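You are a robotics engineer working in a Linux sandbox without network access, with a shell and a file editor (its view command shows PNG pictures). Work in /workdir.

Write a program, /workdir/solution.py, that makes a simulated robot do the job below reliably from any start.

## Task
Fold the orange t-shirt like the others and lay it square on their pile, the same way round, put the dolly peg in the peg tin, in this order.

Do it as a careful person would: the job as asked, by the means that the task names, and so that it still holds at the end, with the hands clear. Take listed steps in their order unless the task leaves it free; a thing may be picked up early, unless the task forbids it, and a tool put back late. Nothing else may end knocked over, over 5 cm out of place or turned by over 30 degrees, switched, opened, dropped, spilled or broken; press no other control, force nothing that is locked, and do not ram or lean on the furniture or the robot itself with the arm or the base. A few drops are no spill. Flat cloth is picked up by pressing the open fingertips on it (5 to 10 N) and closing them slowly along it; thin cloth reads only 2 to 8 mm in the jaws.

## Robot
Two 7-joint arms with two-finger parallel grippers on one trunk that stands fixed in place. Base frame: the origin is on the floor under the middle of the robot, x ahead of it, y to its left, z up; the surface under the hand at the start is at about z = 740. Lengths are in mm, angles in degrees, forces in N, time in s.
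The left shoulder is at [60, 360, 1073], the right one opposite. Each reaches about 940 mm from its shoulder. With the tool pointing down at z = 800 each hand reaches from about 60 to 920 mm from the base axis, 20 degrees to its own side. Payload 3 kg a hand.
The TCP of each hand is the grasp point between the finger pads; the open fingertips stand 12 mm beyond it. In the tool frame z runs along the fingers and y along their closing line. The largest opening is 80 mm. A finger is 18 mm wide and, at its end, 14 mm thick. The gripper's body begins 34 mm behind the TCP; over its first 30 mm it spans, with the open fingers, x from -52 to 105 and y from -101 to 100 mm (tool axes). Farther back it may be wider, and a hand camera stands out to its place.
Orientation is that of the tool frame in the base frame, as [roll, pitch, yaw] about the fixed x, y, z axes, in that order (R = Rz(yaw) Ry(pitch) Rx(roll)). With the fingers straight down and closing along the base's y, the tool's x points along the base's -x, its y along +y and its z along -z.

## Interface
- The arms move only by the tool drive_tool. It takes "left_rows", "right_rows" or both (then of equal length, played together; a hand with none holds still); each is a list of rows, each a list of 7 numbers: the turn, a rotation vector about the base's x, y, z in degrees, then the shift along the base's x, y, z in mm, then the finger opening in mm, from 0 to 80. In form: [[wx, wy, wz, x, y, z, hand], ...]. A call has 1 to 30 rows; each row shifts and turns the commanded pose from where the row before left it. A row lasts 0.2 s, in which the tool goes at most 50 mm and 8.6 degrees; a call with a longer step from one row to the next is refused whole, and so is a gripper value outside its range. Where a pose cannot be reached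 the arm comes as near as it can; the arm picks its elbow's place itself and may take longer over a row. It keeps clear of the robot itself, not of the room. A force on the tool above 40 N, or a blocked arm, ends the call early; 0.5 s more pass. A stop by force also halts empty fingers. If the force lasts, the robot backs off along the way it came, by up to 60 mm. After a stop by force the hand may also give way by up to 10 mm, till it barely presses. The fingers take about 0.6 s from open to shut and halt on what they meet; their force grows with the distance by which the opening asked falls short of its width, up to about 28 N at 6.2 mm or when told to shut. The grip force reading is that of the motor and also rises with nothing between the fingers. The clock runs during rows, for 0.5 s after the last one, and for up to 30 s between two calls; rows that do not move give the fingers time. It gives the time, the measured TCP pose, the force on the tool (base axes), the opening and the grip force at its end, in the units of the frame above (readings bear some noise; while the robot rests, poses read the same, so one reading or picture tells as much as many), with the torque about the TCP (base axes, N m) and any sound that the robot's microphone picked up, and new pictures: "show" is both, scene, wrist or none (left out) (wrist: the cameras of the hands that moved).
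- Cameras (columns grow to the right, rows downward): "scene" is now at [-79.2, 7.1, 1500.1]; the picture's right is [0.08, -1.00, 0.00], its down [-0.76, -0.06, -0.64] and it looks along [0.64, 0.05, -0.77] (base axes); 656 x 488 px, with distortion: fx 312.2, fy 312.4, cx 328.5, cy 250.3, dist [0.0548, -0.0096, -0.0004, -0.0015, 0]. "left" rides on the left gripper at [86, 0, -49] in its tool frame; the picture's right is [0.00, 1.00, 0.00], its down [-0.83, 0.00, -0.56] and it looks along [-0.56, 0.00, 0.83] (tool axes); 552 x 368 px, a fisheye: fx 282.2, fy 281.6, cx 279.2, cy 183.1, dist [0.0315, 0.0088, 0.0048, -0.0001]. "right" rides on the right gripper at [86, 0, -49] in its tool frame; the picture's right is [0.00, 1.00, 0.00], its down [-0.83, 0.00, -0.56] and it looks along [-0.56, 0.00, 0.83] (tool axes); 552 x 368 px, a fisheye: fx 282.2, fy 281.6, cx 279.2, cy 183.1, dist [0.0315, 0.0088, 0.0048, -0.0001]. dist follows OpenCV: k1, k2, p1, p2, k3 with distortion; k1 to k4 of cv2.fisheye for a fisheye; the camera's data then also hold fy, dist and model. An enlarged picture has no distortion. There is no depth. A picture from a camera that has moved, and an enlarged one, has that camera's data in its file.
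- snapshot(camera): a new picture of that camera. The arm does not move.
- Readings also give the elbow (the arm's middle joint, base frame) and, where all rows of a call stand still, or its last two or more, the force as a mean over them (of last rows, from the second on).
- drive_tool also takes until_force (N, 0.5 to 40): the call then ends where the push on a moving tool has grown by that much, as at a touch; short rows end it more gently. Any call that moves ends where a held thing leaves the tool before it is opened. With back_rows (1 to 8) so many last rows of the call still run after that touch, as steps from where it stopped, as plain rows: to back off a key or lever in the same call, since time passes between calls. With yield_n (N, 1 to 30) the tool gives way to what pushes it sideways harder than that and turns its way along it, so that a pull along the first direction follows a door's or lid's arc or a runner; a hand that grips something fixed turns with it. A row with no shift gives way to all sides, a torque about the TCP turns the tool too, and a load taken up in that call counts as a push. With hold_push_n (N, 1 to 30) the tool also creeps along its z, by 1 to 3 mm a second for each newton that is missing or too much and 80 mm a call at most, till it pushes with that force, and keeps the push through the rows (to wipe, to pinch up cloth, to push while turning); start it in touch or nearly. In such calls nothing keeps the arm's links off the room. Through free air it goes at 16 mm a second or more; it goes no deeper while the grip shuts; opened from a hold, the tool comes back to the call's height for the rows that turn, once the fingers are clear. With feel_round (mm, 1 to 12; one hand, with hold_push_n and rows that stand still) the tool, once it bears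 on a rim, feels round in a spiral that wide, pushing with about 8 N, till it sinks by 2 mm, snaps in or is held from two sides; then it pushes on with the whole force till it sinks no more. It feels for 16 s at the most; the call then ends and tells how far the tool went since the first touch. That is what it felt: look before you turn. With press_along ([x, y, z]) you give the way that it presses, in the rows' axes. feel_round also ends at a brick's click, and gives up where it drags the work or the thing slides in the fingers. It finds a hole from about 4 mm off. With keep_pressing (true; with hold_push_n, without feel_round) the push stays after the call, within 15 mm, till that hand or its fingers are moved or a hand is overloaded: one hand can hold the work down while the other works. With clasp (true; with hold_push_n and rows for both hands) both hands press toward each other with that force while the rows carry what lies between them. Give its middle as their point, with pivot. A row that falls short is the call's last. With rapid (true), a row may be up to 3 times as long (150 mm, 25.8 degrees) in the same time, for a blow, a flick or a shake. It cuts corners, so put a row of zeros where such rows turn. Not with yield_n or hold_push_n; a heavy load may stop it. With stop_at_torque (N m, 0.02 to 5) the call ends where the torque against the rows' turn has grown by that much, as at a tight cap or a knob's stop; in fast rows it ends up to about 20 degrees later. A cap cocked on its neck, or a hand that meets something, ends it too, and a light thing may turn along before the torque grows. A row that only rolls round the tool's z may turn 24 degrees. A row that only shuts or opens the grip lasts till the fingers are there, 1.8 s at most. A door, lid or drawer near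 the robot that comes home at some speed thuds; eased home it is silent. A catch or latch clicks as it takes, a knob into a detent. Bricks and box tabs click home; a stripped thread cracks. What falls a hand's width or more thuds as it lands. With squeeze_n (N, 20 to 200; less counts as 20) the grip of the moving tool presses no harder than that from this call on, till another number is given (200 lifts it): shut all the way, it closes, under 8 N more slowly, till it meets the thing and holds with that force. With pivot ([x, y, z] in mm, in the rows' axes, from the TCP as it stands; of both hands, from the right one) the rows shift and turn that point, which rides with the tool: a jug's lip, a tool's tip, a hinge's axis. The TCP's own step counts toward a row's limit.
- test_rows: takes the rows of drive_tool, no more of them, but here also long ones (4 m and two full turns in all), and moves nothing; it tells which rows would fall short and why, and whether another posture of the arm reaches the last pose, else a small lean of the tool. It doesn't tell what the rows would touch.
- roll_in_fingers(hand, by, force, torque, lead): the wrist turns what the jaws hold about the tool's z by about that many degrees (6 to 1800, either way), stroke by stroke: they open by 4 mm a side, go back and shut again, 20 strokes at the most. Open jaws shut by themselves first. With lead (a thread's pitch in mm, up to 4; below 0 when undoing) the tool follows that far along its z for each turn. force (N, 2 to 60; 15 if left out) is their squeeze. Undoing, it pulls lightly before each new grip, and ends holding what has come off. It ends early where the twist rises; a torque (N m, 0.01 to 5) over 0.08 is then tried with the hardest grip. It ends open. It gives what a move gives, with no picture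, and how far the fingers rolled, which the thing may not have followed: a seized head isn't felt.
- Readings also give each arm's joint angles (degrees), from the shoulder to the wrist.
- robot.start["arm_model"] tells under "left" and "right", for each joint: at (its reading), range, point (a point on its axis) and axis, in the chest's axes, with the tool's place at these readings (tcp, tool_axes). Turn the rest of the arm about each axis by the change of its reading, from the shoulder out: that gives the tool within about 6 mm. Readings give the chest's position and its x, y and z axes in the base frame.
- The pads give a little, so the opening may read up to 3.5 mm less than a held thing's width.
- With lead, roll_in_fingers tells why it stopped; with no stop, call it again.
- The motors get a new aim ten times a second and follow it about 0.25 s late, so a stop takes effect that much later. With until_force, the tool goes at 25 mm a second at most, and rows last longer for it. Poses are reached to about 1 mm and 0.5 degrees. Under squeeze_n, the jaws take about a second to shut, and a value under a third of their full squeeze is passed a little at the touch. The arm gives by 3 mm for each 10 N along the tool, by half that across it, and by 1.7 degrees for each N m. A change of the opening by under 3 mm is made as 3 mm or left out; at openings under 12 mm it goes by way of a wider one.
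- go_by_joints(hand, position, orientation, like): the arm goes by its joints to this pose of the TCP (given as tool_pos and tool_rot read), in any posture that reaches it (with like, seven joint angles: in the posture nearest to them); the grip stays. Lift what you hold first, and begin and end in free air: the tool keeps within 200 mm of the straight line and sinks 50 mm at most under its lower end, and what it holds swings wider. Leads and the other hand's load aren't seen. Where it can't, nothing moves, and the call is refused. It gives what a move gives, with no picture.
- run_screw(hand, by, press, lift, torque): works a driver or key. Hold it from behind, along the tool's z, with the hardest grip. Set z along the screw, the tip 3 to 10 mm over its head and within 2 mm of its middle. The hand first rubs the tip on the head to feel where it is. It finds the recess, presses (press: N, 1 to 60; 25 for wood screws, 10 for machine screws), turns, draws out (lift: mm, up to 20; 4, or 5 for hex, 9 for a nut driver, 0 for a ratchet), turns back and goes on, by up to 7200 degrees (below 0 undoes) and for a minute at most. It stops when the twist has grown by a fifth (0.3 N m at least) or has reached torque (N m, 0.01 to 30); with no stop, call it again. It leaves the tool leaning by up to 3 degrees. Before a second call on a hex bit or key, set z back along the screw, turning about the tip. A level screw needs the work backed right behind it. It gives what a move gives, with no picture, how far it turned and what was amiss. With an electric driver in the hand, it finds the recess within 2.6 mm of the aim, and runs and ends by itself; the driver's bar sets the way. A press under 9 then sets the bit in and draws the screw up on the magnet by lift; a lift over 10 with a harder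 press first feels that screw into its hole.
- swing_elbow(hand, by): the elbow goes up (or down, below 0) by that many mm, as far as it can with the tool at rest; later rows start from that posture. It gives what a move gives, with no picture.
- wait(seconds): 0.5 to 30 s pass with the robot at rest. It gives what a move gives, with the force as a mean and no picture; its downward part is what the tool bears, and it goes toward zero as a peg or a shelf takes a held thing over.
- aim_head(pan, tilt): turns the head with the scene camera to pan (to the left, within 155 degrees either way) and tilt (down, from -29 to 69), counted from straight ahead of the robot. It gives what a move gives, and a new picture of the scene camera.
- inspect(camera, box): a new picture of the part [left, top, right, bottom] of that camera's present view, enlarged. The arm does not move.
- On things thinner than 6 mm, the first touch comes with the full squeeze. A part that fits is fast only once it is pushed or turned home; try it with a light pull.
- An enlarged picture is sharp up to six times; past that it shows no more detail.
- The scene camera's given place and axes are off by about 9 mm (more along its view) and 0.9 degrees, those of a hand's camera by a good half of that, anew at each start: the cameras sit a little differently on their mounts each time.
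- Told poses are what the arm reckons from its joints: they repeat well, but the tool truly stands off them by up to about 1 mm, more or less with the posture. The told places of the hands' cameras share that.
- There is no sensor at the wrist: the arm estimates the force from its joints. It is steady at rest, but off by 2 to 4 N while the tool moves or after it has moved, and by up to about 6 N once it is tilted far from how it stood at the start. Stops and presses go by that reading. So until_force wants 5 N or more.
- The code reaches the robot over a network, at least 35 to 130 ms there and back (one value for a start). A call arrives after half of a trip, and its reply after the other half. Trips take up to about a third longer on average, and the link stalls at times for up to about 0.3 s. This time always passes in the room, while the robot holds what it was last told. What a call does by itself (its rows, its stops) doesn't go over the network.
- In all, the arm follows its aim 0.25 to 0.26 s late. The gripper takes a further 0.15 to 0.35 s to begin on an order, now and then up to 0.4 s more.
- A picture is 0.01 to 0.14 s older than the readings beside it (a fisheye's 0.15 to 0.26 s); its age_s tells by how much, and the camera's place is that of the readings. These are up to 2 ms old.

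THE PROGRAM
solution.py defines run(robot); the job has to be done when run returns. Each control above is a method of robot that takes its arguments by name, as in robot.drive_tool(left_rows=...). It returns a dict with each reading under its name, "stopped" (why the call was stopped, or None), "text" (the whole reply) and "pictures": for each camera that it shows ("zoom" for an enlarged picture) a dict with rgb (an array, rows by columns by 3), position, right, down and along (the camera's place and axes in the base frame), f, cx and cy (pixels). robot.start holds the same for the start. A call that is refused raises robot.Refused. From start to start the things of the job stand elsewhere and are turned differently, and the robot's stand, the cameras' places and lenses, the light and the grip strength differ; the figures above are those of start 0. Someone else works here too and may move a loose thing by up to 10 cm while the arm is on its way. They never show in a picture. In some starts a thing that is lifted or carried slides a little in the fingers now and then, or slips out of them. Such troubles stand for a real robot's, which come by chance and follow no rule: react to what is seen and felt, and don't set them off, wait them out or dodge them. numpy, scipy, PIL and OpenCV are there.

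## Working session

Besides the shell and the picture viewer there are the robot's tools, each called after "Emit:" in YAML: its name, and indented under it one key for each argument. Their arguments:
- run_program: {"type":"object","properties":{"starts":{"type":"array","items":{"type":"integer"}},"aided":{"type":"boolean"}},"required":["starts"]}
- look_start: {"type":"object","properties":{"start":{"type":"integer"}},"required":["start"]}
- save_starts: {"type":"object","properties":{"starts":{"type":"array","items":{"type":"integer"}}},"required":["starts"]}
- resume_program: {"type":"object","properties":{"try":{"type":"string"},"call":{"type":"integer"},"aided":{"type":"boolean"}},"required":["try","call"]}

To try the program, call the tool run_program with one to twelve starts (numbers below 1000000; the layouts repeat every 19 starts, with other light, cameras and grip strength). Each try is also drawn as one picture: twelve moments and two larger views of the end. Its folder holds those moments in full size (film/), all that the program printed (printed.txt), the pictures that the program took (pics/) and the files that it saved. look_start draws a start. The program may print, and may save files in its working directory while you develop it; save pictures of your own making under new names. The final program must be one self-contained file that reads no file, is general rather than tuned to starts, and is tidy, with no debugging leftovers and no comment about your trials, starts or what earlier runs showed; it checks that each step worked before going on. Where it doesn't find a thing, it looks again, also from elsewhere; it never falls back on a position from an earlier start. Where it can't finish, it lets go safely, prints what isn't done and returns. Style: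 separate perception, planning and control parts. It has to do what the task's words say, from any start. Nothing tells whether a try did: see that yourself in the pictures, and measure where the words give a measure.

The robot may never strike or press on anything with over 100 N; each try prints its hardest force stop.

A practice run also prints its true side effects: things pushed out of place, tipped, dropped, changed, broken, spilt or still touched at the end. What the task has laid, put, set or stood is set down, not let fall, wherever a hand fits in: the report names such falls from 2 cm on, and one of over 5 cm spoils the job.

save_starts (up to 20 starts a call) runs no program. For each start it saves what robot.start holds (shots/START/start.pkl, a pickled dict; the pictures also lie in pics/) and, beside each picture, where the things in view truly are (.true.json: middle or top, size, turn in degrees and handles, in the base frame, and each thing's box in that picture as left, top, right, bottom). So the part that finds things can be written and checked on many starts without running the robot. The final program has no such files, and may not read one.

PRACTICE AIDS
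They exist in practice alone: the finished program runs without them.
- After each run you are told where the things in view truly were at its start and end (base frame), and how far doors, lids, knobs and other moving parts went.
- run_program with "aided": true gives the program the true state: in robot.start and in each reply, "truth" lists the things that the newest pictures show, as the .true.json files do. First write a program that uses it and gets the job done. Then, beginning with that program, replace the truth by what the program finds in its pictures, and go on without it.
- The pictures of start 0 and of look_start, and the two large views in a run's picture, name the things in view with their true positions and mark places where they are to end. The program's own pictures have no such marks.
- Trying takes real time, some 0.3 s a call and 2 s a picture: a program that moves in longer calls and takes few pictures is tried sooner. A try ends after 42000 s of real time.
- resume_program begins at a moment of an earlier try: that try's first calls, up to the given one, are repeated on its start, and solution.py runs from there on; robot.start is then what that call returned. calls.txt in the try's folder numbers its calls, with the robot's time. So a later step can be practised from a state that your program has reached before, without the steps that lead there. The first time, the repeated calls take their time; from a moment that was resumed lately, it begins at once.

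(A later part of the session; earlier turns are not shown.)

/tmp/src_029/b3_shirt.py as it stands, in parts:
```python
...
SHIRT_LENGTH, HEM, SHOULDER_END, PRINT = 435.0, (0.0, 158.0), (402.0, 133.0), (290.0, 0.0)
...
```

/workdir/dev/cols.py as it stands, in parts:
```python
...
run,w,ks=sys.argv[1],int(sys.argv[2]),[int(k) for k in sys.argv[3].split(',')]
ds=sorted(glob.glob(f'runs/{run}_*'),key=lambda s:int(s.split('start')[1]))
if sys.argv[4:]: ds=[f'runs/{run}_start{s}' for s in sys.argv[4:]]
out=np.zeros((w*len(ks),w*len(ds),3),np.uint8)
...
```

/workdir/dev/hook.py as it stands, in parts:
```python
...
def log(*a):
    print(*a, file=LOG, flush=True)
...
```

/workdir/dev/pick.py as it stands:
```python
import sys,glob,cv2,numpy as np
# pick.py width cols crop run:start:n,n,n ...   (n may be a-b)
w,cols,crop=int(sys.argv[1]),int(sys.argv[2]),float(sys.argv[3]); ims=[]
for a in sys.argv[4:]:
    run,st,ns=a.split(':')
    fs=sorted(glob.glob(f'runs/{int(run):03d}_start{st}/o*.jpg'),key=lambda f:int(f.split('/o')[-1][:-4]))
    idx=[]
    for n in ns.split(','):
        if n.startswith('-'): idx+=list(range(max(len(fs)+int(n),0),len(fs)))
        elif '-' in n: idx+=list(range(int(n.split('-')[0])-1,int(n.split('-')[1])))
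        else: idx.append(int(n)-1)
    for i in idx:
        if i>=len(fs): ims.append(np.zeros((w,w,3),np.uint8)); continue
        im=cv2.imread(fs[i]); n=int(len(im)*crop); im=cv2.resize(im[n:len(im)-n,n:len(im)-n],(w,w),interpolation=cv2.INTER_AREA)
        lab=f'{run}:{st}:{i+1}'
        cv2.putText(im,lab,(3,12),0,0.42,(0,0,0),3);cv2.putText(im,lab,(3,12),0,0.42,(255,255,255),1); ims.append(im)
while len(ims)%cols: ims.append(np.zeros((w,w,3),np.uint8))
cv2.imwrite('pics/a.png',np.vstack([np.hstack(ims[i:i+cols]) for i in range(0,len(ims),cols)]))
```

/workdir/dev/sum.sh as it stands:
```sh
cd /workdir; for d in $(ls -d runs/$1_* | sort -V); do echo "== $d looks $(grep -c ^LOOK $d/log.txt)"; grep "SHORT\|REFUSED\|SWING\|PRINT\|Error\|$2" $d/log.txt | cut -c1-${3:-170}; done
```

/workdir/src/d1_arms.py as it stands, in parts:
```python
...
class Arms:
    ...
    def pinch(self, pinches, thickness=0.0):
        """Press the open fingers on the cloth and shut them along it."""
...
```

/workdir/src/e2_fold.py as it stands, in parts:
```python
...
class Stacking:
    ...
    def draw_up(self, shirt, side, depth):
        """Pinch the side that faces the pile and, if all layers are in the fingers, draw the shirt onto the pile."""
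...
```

```bash
cd /workdir; cat > dev/key.py <<'E'
import sys,glob,re,cv2,numpy as np,pickle
# key.py run width [starts]: flat, strip, package, first and last look on the pile (of the last attempt)
run,w=sys.argv[1],int(sys.argv[2]); rows=[]
ds=[f'runs/{run}_start{s}' for s in sys.argv[3:]] or sorted(glob.glob(f'runs/{run}_*'),key=lambda s:int(s.split('start')[1]))
def tile(d,n,half):
    im=cv2.imread(f'{d}/o{n:02d}.jpg') if n else None
    if im is None: return np.zeros((w,w,3),np.uint8)
    f=im.astype(float); m=(f[...,2]>2.2*f[...,0]+10)&(f[...,2]>1.35*f[...,1]); ys,xs=np.nonzero(m)
    c=(float(np.median(xs)),float(np.median(ys))) if len(xs)>500 else (len(im)/2,)*2
    im=cv2.resize(cv2.getRectSubPix(im,(2*half,2*half),c),(w,w),interpolation=cv2.INTER_AREA)
    lab=d.split('start')[1]+':%d'%n
    cv2.putText(im,lab,(3,12),0,0.42,(0,0,0),3);cv2.putText(im,lab,(3,12),0,0.42,(255,255,255),1); return im
for d in ds:
    n=0; k={}
    for l in open(d+'/log.txt'):
        if l.startswith('LOOK'): n=int(l.split()[1])
        if l.startswith('  SIDES') and k.get('last')!='S': k={'FLAT':n,'last':'S'}
        if l.startswith('  FIT'): k['last']='F'
        if l.strip()=='STRIP': k['STRIP']=n
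        if l.startswith('  FOLD'): k.setdefault('PACKAGE',n); k['END']=n
        if 'draw_up.carry' in l: k['UP']=n+1
    rows.append(np.hstack([tile(d,k.get(x),h) for x,h in (('FLAT',280),('STRIP',250),('PACKAGE',160),('UP',160),('END',160))]))
cv2.imwrite('pics/a.png',np.vstack(rows))
E
cat > dev/fold.sh <<'E'
cd /workdir; for d in $(ls -d runs/$1_* | sort -V); do echo "== $d looks $(grep -c ^LOOK $d/log.txt) $(grep VARIANT $d/log.txt | tr -d "'" | cut -c9-)"; grep -B2 "^STRIP" $d/log.txt | grep SIDES | cut -c20-; grep "SHORT\|REFUSED\|PRINT\|Error\|FOLD\|draw_up.pinch.pinch" $d/log.txt | sed 's/^t=.*draw_up.*f\[.*\] w/  up w/' | cut -c1-${2:-150}; done
E
sh dev/fold.sh 030; python dev/key.py 030 280 191 192 195 197 201 202 205
```

```text
== runs/030_start191 looks 24 {over: 30, hem: 6, sleeve: 4, shift: 0, attempts: 1, lax: True}
 11.8 [[83, 84, 88, 88, 86], [90, 89, 79, 74, 74]] None
  FOLD [214, 180] full 0.916 bulge 2 collar 4.6 y16 creased 0.004 off [217, 377] 24.2 edge 428 []
  FOLD [217, 178] full 0.906 bulge 4 collar 5.0 y14 creased 0.008 off [5, 280] 0.9 edge 282 []
  up w8.8 g31 
  FOLD [207, 184] full 0.921 bulge 4 collar 3.8 y-10 creased 0.033 off [-7, 0] 6.4 edge 22 []
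  FOLD [210, 183] full 0.915 bulge 3 collar 3.6 y-6 creased 0.024 off [-5, 1] 5.4 edge 17 []
  FOLD [210, 183] full 0.920 bulge 3 collar 3.6 y-8 creased 0.021 off [-5, 1] 4.8 edge 17 []
  FOLD [210, 183] full 0.919 bulge 3 collar 3.5 y-4 creased 0.026 off [-5, 1] 4.6 edge 15 []
== runs/030_start192 looks 39 {over: 30, hem: 9, sleeve: 6, shift: 15, attempts: 1, lax: True}
.7 [[86, 86, 84, 83, 82], [70, 71, 68, 64, 59]] None
PRINT Setback: stopped in row 4 (left hand): the held thing left the tool; the commanded pose is now the measured one
  SHORT right [0, -73, 75, 0, 0, 0] [-24, 81, 78, 80, -79, 80, -63] gap -46 ['right hand out of reach, approached as far as the arm can: row 5 (row 5:
  SHORT right [-22, 0, -68, 0, 0, 0] [-24, 81, 78, 80, -79, 80, -64] gap -46 ['right hand out of reach, approached as far as the arm can: row 1 (row 1
  FOLD [222, 170] full 0.875 bulge 5 collar 4.4 y2 creased 0.000 off [161, 412] -0.9 edge 418 []
  FOLD [220, 169] full 0.895 bulge 4 collar 4.3 y2 creased 0.000 off [3, 282] -0.5 edge 288 []
  up w7.8 g15 
  FOLD [212, 172] full 0.916 bulge 5 collar 4.1 y-2 creased 0.001 off [-2, -1] 3.1 edge 11 []
  FOLD [213, 172] full 0.917 bulge 4 collar 4.2 y-4 creased 0.000 off [-4, -1] 2.7 edge 10 []
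== runs/030_start194 looks 30 {over: 30, hem: 9, sleeve: 6, shift: 15, attempts: 1, lax: True}
  SHORT left [17, 55, 1, 8, 1, -3] [61, 27, 15, 72, -8, 61, 18] gap -28 ['left hand out of reach, approached as far as the arm can: row 19 (row 19: th
  SHORT left [17, 55, 0, 8, 1, -3] [61, 27, 15, 72, -8, 60, 18] gap -27 ['left hand out of reach, approached as far as the arm can: row 1 (row 1: the 
  SHORT left [17, 55, 0, 8, 1, -3] [61, 27, 15, 72, -8, 60, 18] gap -27 ['left hand out of reach, approached as far as the arm can: row 1 (row 1: the 
  SHORT left [17, 55, 0, 8, 1, -3] [61, 27, 15, 72, -8, 60, 18] gap -27 ['left hand out of reach, approached as far as the arm can: row 1 (row 1: the 
PRINT Setback: a hand does not get to its place
  SHORT left [-292, -39, 410, 0, 14, -5] [61, 27, 15, 72, -8, 60, 18] gap -27 ['left hand out of reach, approached as far as the arm can: row 1 (row 1
  SHORT left [-19, -8, -67, 0, 0, 0] [60, 27, 15, 72, -7, 60, 17] gap -26 ['left hand out of reach, approached as far as the arm can: row 1 (row 1: th
PRINT Setback: no tip of the shirt could be pinched
  SHORT right [1, 0, -17, 0, 0, 0] [-30, 29, 33, 126, -30, 32, -126] gap -22 ['right hand out of reach, approached as far as the arm can: row 3 (row 3
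  SHORT right [0, 0, -209, 0, 0, 0] [-30, 29, 33, 126, -30, 32, -126] gap -22 ['right hand out of reach, approached as far as the arm can: row 1 (row 
  SHORT left [16, -38, -102, 0, 0, 0] [26, 55, 64, 90, -52, 69, 8] gap 60 ['left hand out of reach, approached as far as the arm can: row 3 (row 3: th
  SHORT right [-12, 29, -77, 0, 0, 0] [-40, -13, 6, 152, 2, 40, -154] gap 60 ['left hand out of reach, approached as far as the arm can: row 3 (row 3:
PRINT Setback: no tip of the shirt could be pinched
  SHORT right [0, -1, -15, 0, 0, 0] [-27, 28, 30, 126, -26, 32, -100] gap -24 ['right hand out of reach, approached as far as the arm can: row 3 (row 
  SHORT right [0, 0, -206, 0, 0, 0] [-27, 28, 30, 126, -26, 32, -100] gap -25 ['right hand out of reach, approached as far as the arm can: row 1 (row 
PRINT Setback: no tip of the shirt could be pinched
  SHORT right [0, 0, -14, 0, 0, 0] [-26, 28, 29, 126, -25, 32, -33] gap -25 ['right hand out of reach, approached as far as the arm can: row 3 (row 3:
  SHORT right [0, 0, -207, 0, 0, 0] [-26, 28, 29, 126, -25, 32, -33] gap -24 ['right hand out of reach, approached as far as the arm can: row 1 (row 1
PRINT Setback: no tip of the shirt could be pinched
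  SHORT right [0, -1, -14, 0, 0, 0] [-27, 28, 29, 127, -26, 31, -34] gap -23 ['right hand out of reach, approached as far as the arm can: row 3 (row 3
  SHORT right [0, 0, -206, 0, 0, 0] [-27, 28, 29, 127, -26, 32, -34] gap -24 ['right hand out of reach, approached as far as the arm can: row 1 (row 1
PRINT Setback: no tip of the shirt could be pinched
  SHORT right [0, 0, -22, 0, 0, 0] [-17, 27, 20, 127, -19, 29, 55] gap -18 ['right hand out of reach, approached as far as the arm can: row 3 (row 3: 
  SHORT right [0, 0, -214, 0, 0, 0] [-17, 27, 20, 127, -19, 29, 55] gap -18 ['right hand out of reach, approached as far as the arm can: row 1 (row 1:
  SHORT right [0, 0, -14, 0, 0, 0] [-17, 27, 20, 127, -19, 29, 55] gap -18 ['right hand out of reach, approached as far as the arm can: row 1 (row 1: 
PRINT Setback: no tip of the shirt could be pinched
  SHORT right [0, 0, -14, 0, 0, 0] [-22, 27, 25, 127, -22, 31, 48] gap -23 ['right hand out of reach, approached as far as the arm can: row 3 (row 3: 
PRINT Setback: the shirt does not come to lie flat
PRINT Not done: the orange shirt does not lie neatly folded on the pile
  SHORT right [0, 0, -207, 0, 0, 0] [-22, 27, 25, 127, -22, 31, 48] gap -23 ['right hand out of reach, approached as far as the arm can: row 1 (row 1:
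== runs/030_start195 looks 21 {over: 30, hem: 6, sleeve: 4, shift: 0, attempts: 1, lax: True}
 17.2 [[72, 82, 85, 89, 84], [70, 81, 85, 82, 65]] None
  SHORT left [-2, 6, 100, 0, 0, 0] [61, 22, 1, 129, -6, 17, -5] gap 4 ['left hand out of reach, approached as far as the arm can: row 5 (row 5: the ar
  SHORT right [0, 0, 68, 0, 8, 2] [93, -51, -97, 161, -73, 50, -45] gap 4 ['left hand out of reach, approached as far as the arm can: row 5 (row 5: th
  FOLD [223, 189] full 0.798 bulge 11 collar 4.8 y10 creased 0.014 off [219, 447] 19.9 edge 485 ['it is not square']
  FOLD [225, 185] full 0.815 bulge 9 collar 6.2 y-0 creased 0.009 off [4, 279] 1.1 edge 285 []
  up w7.7 g32 
  FOLD [220, 190] full 0.822 bulge 12 collar 5.0 y-0 creased 0.007 off [5, -6] -1.6 edge 16 []
== runs/030_start197 looks 21 {over: 30, hem: 6, sleeve: 2, shift: 25, attempts: 1, lax: True}
 18.8 [[79, 82, 90, 87, 86], [82, 77, 73, 71, 70]] None
  SHORT left [-1, 5, 90, 0, 0, 0] [53, 25, 4, 125, -9, 18, -4] gap 20 ['left hand out of reach, approached as far as the arm can: row 5 (row 5: the ar
  SHORT right [0, 0, 69, 0, 0, 0] [101, -37, -104, 156, -68, 31, -53] gap 20 ['left hand out of reach, approached as far as the arm can: row 5 (row 5:
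  FOLD [232, 172] full 0.880 bulge 6 collar 4.5 y4 creased 0.026 off [218, 424] 11.3 edge 452 []
  FOLD [236, 173] full 0.862 bulge 6 collar 4.5 y0 creased 0.035 off [4, 282] 0.9 edge 287 []
  up w7.6 g38 
  FOLD [229, 177] full 0.864 bulge 8 collar 4.3 y-2 creased 0.019 off [2, 4] -1.2 edge 10 []
== runs/030_start201 looks 25 {over: 30, hem: 6, sleeve: 4, shift: 0, attempts: 1, lax: True}
.8 [[79, 83, 89, 91, 85], [79, 77, 79, 77, 76]] None
  FOLD [222, 180] full 0.879 bulge 4 collar 4.8 y4 creased 0.018 off [216, 389] -0.8 edge 392 []
  FOLD [230, 181] full 0.876 bulge 4 collar 5.2 y10 creased 0.028 off [7, 282] -0.5 edge 284 []
  up w7.5 g11 
  FOLD [232, 189] full 0.844 bulge 13 collar 3.3 y6 creased 0.045 off [-2, 3] -2.5 edge 14 []
PRINT Setback: the fingers have missed the peg
PRINT Setback: stopped in row 3 (left hand): the held thing left the tool; the commanded pose is now the measured one
== runs/030_start202 looks 21 {over: 30, hem: 9, sleeve: 6, shift: 15, attempts: 1, lax: True}
8.0 [[73, 88, 97, 94, 82], [84, 83, 91, 90, 83]] None
  FOLD [228, 197] full 0.826 bulge 15 collar 4.2 y10 creased 0.030 off [194, 379] 4.4 edge 397 ['something sticks out']
  FOLD [226, 193] full 0.839 bulge 13 collar 4.8 y10 creased 0.005 off [5, 280] 0.3 edge 288 []
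  up w8.6 g18 
  FOLD [226, 195] full 0.824 bulge 14 collar 4.0 y14 creased 0.005 off [-2, -3] 2.9 edge 16 []
== runs/030_start205 looks 24 {over: 30, hem: 6, sleeve: 2, shift: 25, attempts: 1, lax: True}
 17.0 [[80, 90, 95, 94, 84], [89, 83, 83, 79, 76]] None
  SHORT left [-369, -121, 32, 0, -1, 3] [59, 32, 4, 121, -2, 16, -6] gap 21 ['left hand out of reach, approached as far as the arm can: row 4 (row 4: 
  SHORT right [-362, -119, 44, 0, 1, -3] [9, 0, 2, 166, 36, 20, -132] gap 21 ['left hand out of reach, approached as far as the arm can: row 4 (row 4:
  FOLD [245, 195] full 0.818 bulge 22 collar 4.4 y4 creased 0.135 off [273, 464] 12.6 edge 497 ['its size is wrong', 'something sticks out', 'its fron
  FOLD [247, 192] full 0.830 bulge 18 collar 4.4 y2 creased 0.128 off [4, 282] 3.0 edge 295 ['its size is wrong', 'something sticks out', 'its front i
  up w6.0 g30 
  FOLD [228, 194] full 0.776 bulge 16 collar 6.1 y8 creased 0.111 off [-3, 8] 2.1 edge 20 ['it is not square', 'something sticks out', 'its front is n
  FOLD [229, 192] full 0.788 bulge 12 collar 6.1 y10 creased 0.110 off [-2, 8] 2.6 edge 20 ['it is not square', 'its front is not on top', 'it is not 
  FOLD [228, 192] full 0.791 bulge 11 collar 6.2 y8 creased 0.107 off [-2, 7] 3.1 edge 20 ['it is not square', 'its front is not on top', 'it is not s
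  FOLD [228, 192] full 0.791 bulge 10 collar 6.1 y8 creased 0.117 off [-1, 8] 3.5 edge 22 ['it is not square', 'its front is not on top', 'it is not s
```

View /workdir/pics/a.png

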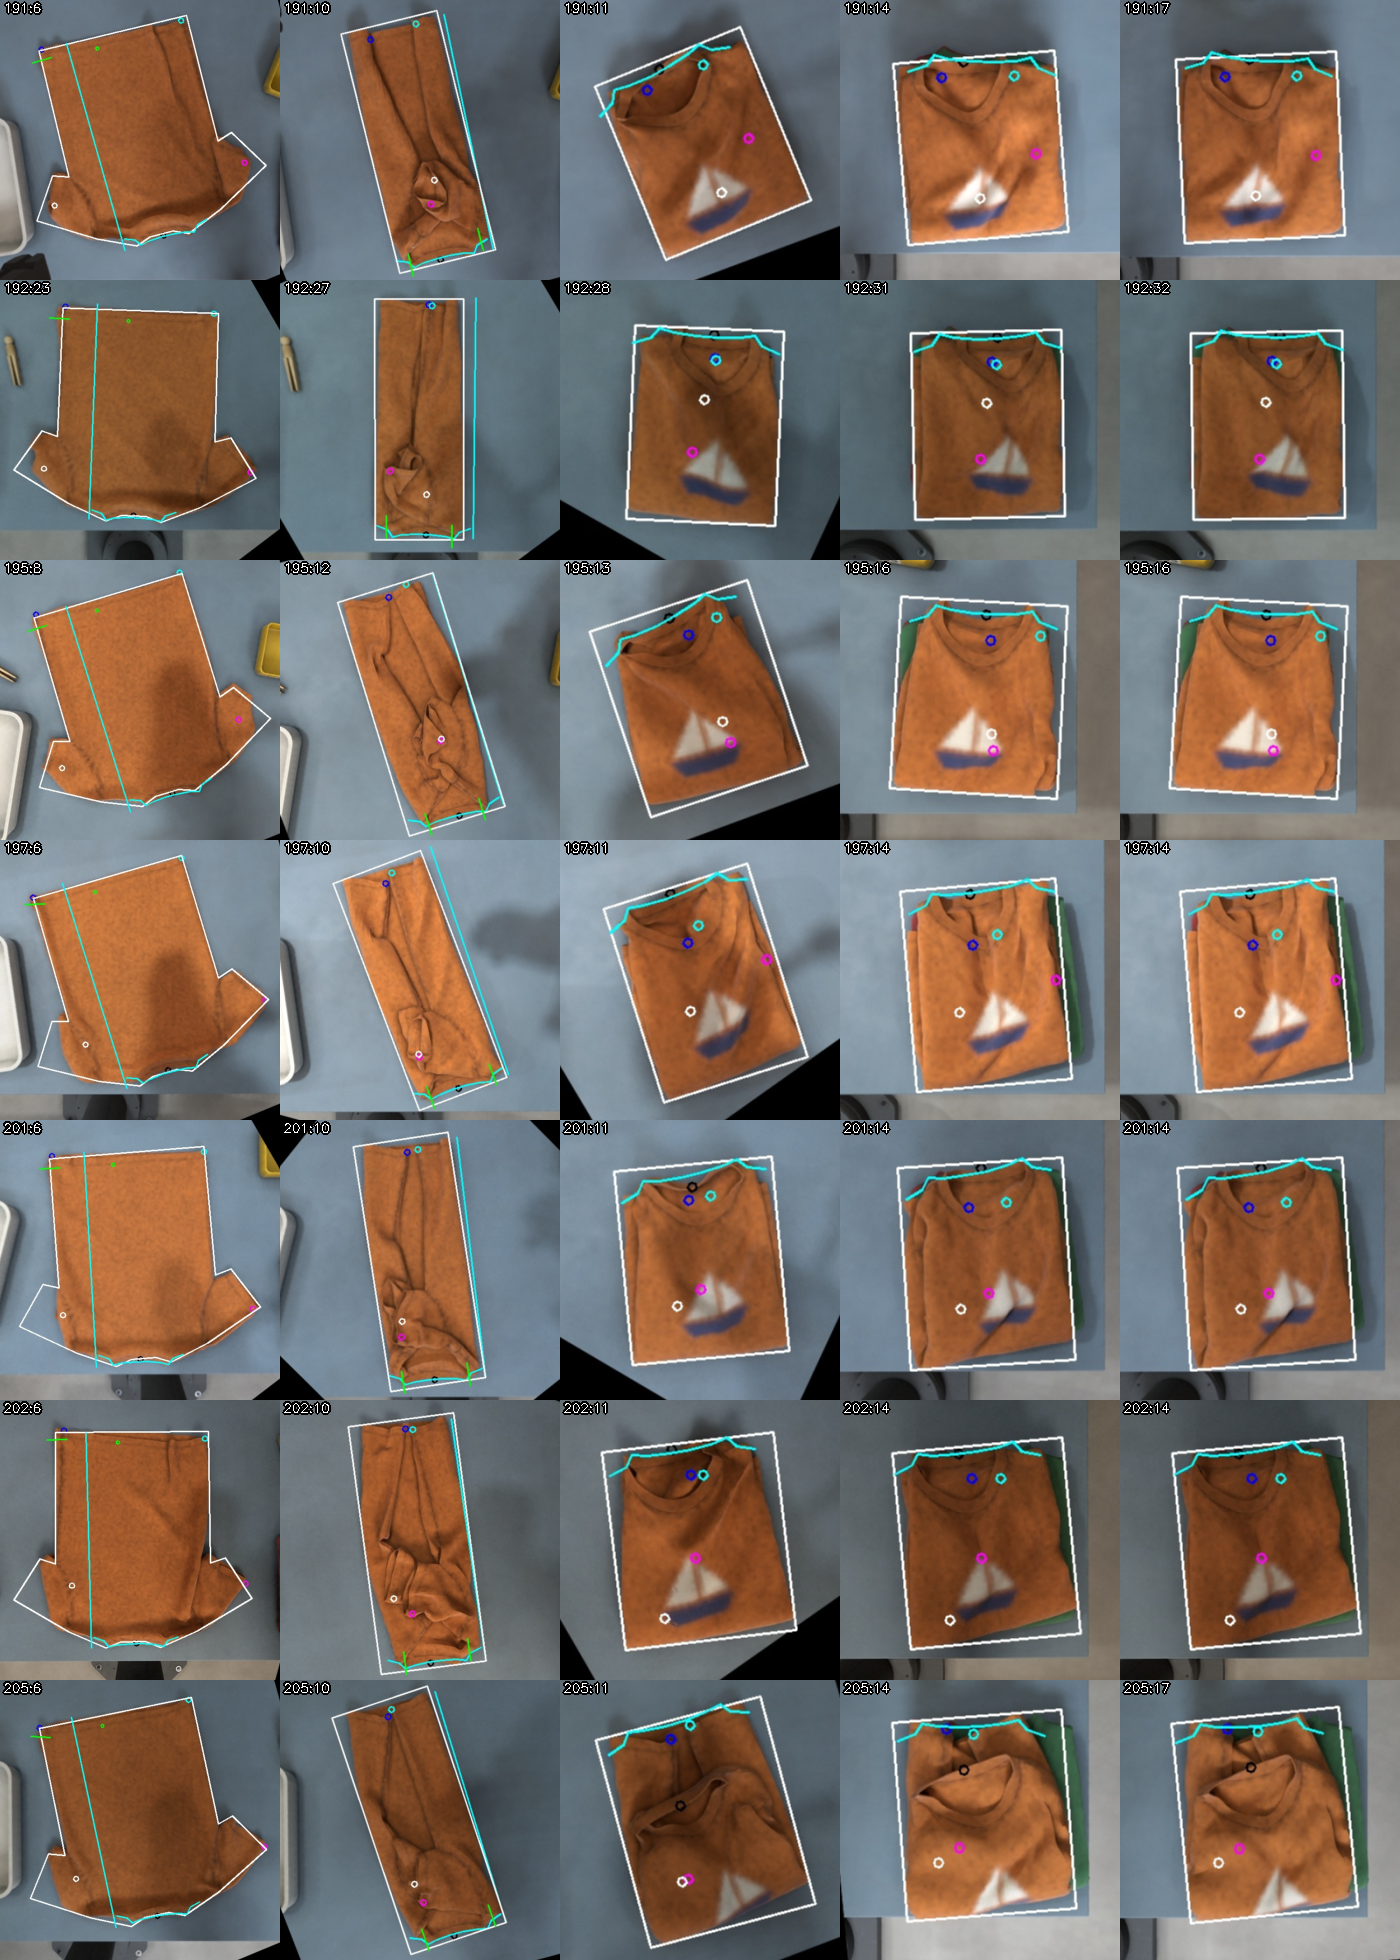

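```bash
cd /workdir && python dev/pick.py 260 7 0.08 30:192:3-23 30:194:3-16; grep "LOOK\|FIT\|COLLAR\|pinch.pinch \|lay.carry\|PRINT" runs/030_start192/log.txt | sed 's/\[\[.*\]\] \[.*//; s/^t=[0-9/]* //; s/ f\[[^]]*\]//g; s/ g[0-9]* / /g; s/\[ *[-0-9. ]*\] [01]\.[0-9]* [01]\.[0-9]* //' | sed -n '5,100p' | grep -v "FIT False.*misfit 0.[2-9]" | cut -c1-130 | head -84
```

```text
LOOK 3 call 36 
take_tip.pinch.pinch r[532, 32, 754, 59, -2, 1] w2.5 
LOOK 4 call 44 
take_tip.pinch.pinch l[648, 63, 754, -13, 0, 2] w2.5 
hang_by_far_ends.lay.carry l[834, 220, 772, -2, -2, 0] w2.5 r[835, -280, 772, 70, 0, 0] w2.5 
LOOK 5 call 57 
  FIT True misfit 0.039 area 93646.0 print False
  COLLAR [630, -160] 37 2.4
pinch_both.pinch.pinch l[605, -41, 754, -53, -1, -1] w8.0 r[741, -217, 755, 127, -1, -1] w3.0 
PRINT Setback: stopped in row 4 (left hand): the held thing left the tool; the commanded pose is now the measured one
LOOK 6 call 70 
  FIT True misfit 0.220 area 69448.0 print False
take_tip.pinch.pinch r[578, 68, 754, 52, -2, 1] w2.5 
LOOK 7 call 78 
take_tip.pinch.pinch l[660, 36, 754, -8, 0, 1] w3.0 
hang_by_far_ends.lay.carry l[834, 220, 772, 7, -2, 0] w3.0 r[835, -281, 772, 66, 0, 0] w2.5 
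LOOK 8 call 91 
  FIT True misfit 0.042 area 90907.0 print False
  COLLAR [639, -143] 40 3.1
pinch_both.pinch.pinch l[609, -26, 754, -50, -1, -1] w3.0 r[753, -196, 755, 130, -2, -1] w8.0 
lay_again.lay.carry l[466, 104, 765, -91, 0, 0] w3.0 r[465, -124, 765, 89, 0, 0] w2.5 
LOOK 9 call 105 
  FIT False misfit 0.033 area 134024.0 print True
  COLLAR [422, -8] 1 4.5
pinch_both.pinch.pinch l[471, 104, 754, -89, -2, 0] w3.0 r[468, -119, 754, 90, -2, 0] w7.8 
lay_again.lay.carry l[835, 110, 771, -89, -9, 3] w3.0 r[836, -131, 770, 91, -7, -2] w2.5 
LOOK 10 call 119 
  FIT False misfit 0.102 area 127619.0 print False
  FIT True misfit 0.067 area 127619.0 print False
take_tip.pinch.pinch r[476, -110, 755, 126, -1, -1] w2.5 
LOOK 11 call 127 
take_tip.pinch.pinch l[615, 44, 755, -154, -1, 2] w4.8 
hang_by_far_ends.lay.carry l[835, 218, 774, -147, -2, 0] w4.5 r[835, -279, 773, 133, 0, 0] w2.2 
LOOK 12 call 140 
  FIT True misfit 0.095 area 76655.0 print False
  COLLAR [724, -188] 42 5.3
take_tip.pinch.pinch r[695, 87, 754, 49, -1, 1] w5.0 
LOOK 13 call 148 
take_tip.pinch.pinch l[587, -22, 757, -154, -1, 1] w3.5 
hang_by_far_ends.lay.carry l[835, 222, 771, -150, -2, 0] w3.5 r[834, -281, 772, 53, 0, 0] w2.0 
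LOOK 14 call 161 
  FIT True misfit 0.039 area 90395.0 print False
  COLLAR [817, -229] 92 5.0
take_tip.pinch.pinch r[865, -194, 756, 5, -12, -2] w4.0 
LOOK 15 call 169 
take_tip.pinch.pinch l[639, 11, 756, -29, 1, 1] w3.2 
hang_by_far_ends.lay.carry l[825, 206, 774, -18, 0, 0] w3.2 r[825, -266, 774, 17, 0, 0] w3.8 
LOOK 16 call 181 
  FIT True misfit 0.038 area 93934.0 print False
  COLLAR [792, -251] 81 14.2
take_tip.pinch.pinch r[851, -217, 756, 0, -6, -2] w2.5 
LOOK 17 call 189 
take_tip.pinch.pinch l[609, 0, 754, 9, 0, 1] w2.8 
hang_by_far_ends.lay.carry l[824, 204, 772, 16, 0, 0] w2.5 r[824, -265, 772, 7, 0, 0] w2.5 
LOOK 18 call 202 
  FIT True misfit 0.056 area 88103.0 print False
  COLLAR [765, -270] 79 3.6
take_tip.pinch.pinch r[654, -208, 754, -66, -1, -1] w2.5 
LOOK 19 call 210 
take_tip.pinch.pinch l[666, 62, 754, -12, 0, 2] w3.2 
hang_by_far_ends.lay.carry l[836, 221, 775, 2, -2, 0] w3.2 r[836, -281, 775, -52, -1, 0] w2.5 
LOOK 20 call 223 
  FIT True misfit 0.046 area 90639.0 print False
take_tip.pinch.pinch r[592, 89, 754, 48, -1, 1] w2.5 
LOOK 21 call 231 
take_tip.pinch.pinch l[623, 37, 756, -109, -2, 0] w2.5 
hang_by_far_ends.lay.carry l[835, 221, 772, -100, -2, 0] w2.5 r[835, -281, 772, 57, 0, 0] w2.5 
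LOOK 22 call 244 
  FIT True misfit 0.046 area 95947.0 print False
  COLLAR [633, -154] 43 3.0
pinch_both.pinch.pinch l[596, -36, 754, -47, -1, -1] w2.8 r[746, -208, 754, 133, -2, -1] w2.5 
lay_again.lay.carry l[466, 109, 766, -88, 0, 0] w2.5 r[465, -130, 767, 92, 0, 0] w2.5 
LOOK 23 call 258 
  FIT False misfit 0.029 area 138814.0 print False
  COLLAR [420, -2] -2 3.6
turn_over.pinch.pinch l[826, 131, 755, -2, -6, 2] w2.8 
LOOK 24 call 270 
  COLLAR [428, 6] -6 2.9
turn_over.pinch.pinch l[559, 179, 756, -48, 5, -3] w7.2 
LOOK 25 call 282 
  COLLAR [426, 2] -5 2.5
turn_over.pinch.pinch r[815, -147, 755, -2, 0, -2] w2.5 
LOOK 26 call 292 
  COLLAR [428, -6] -2 1.9
```

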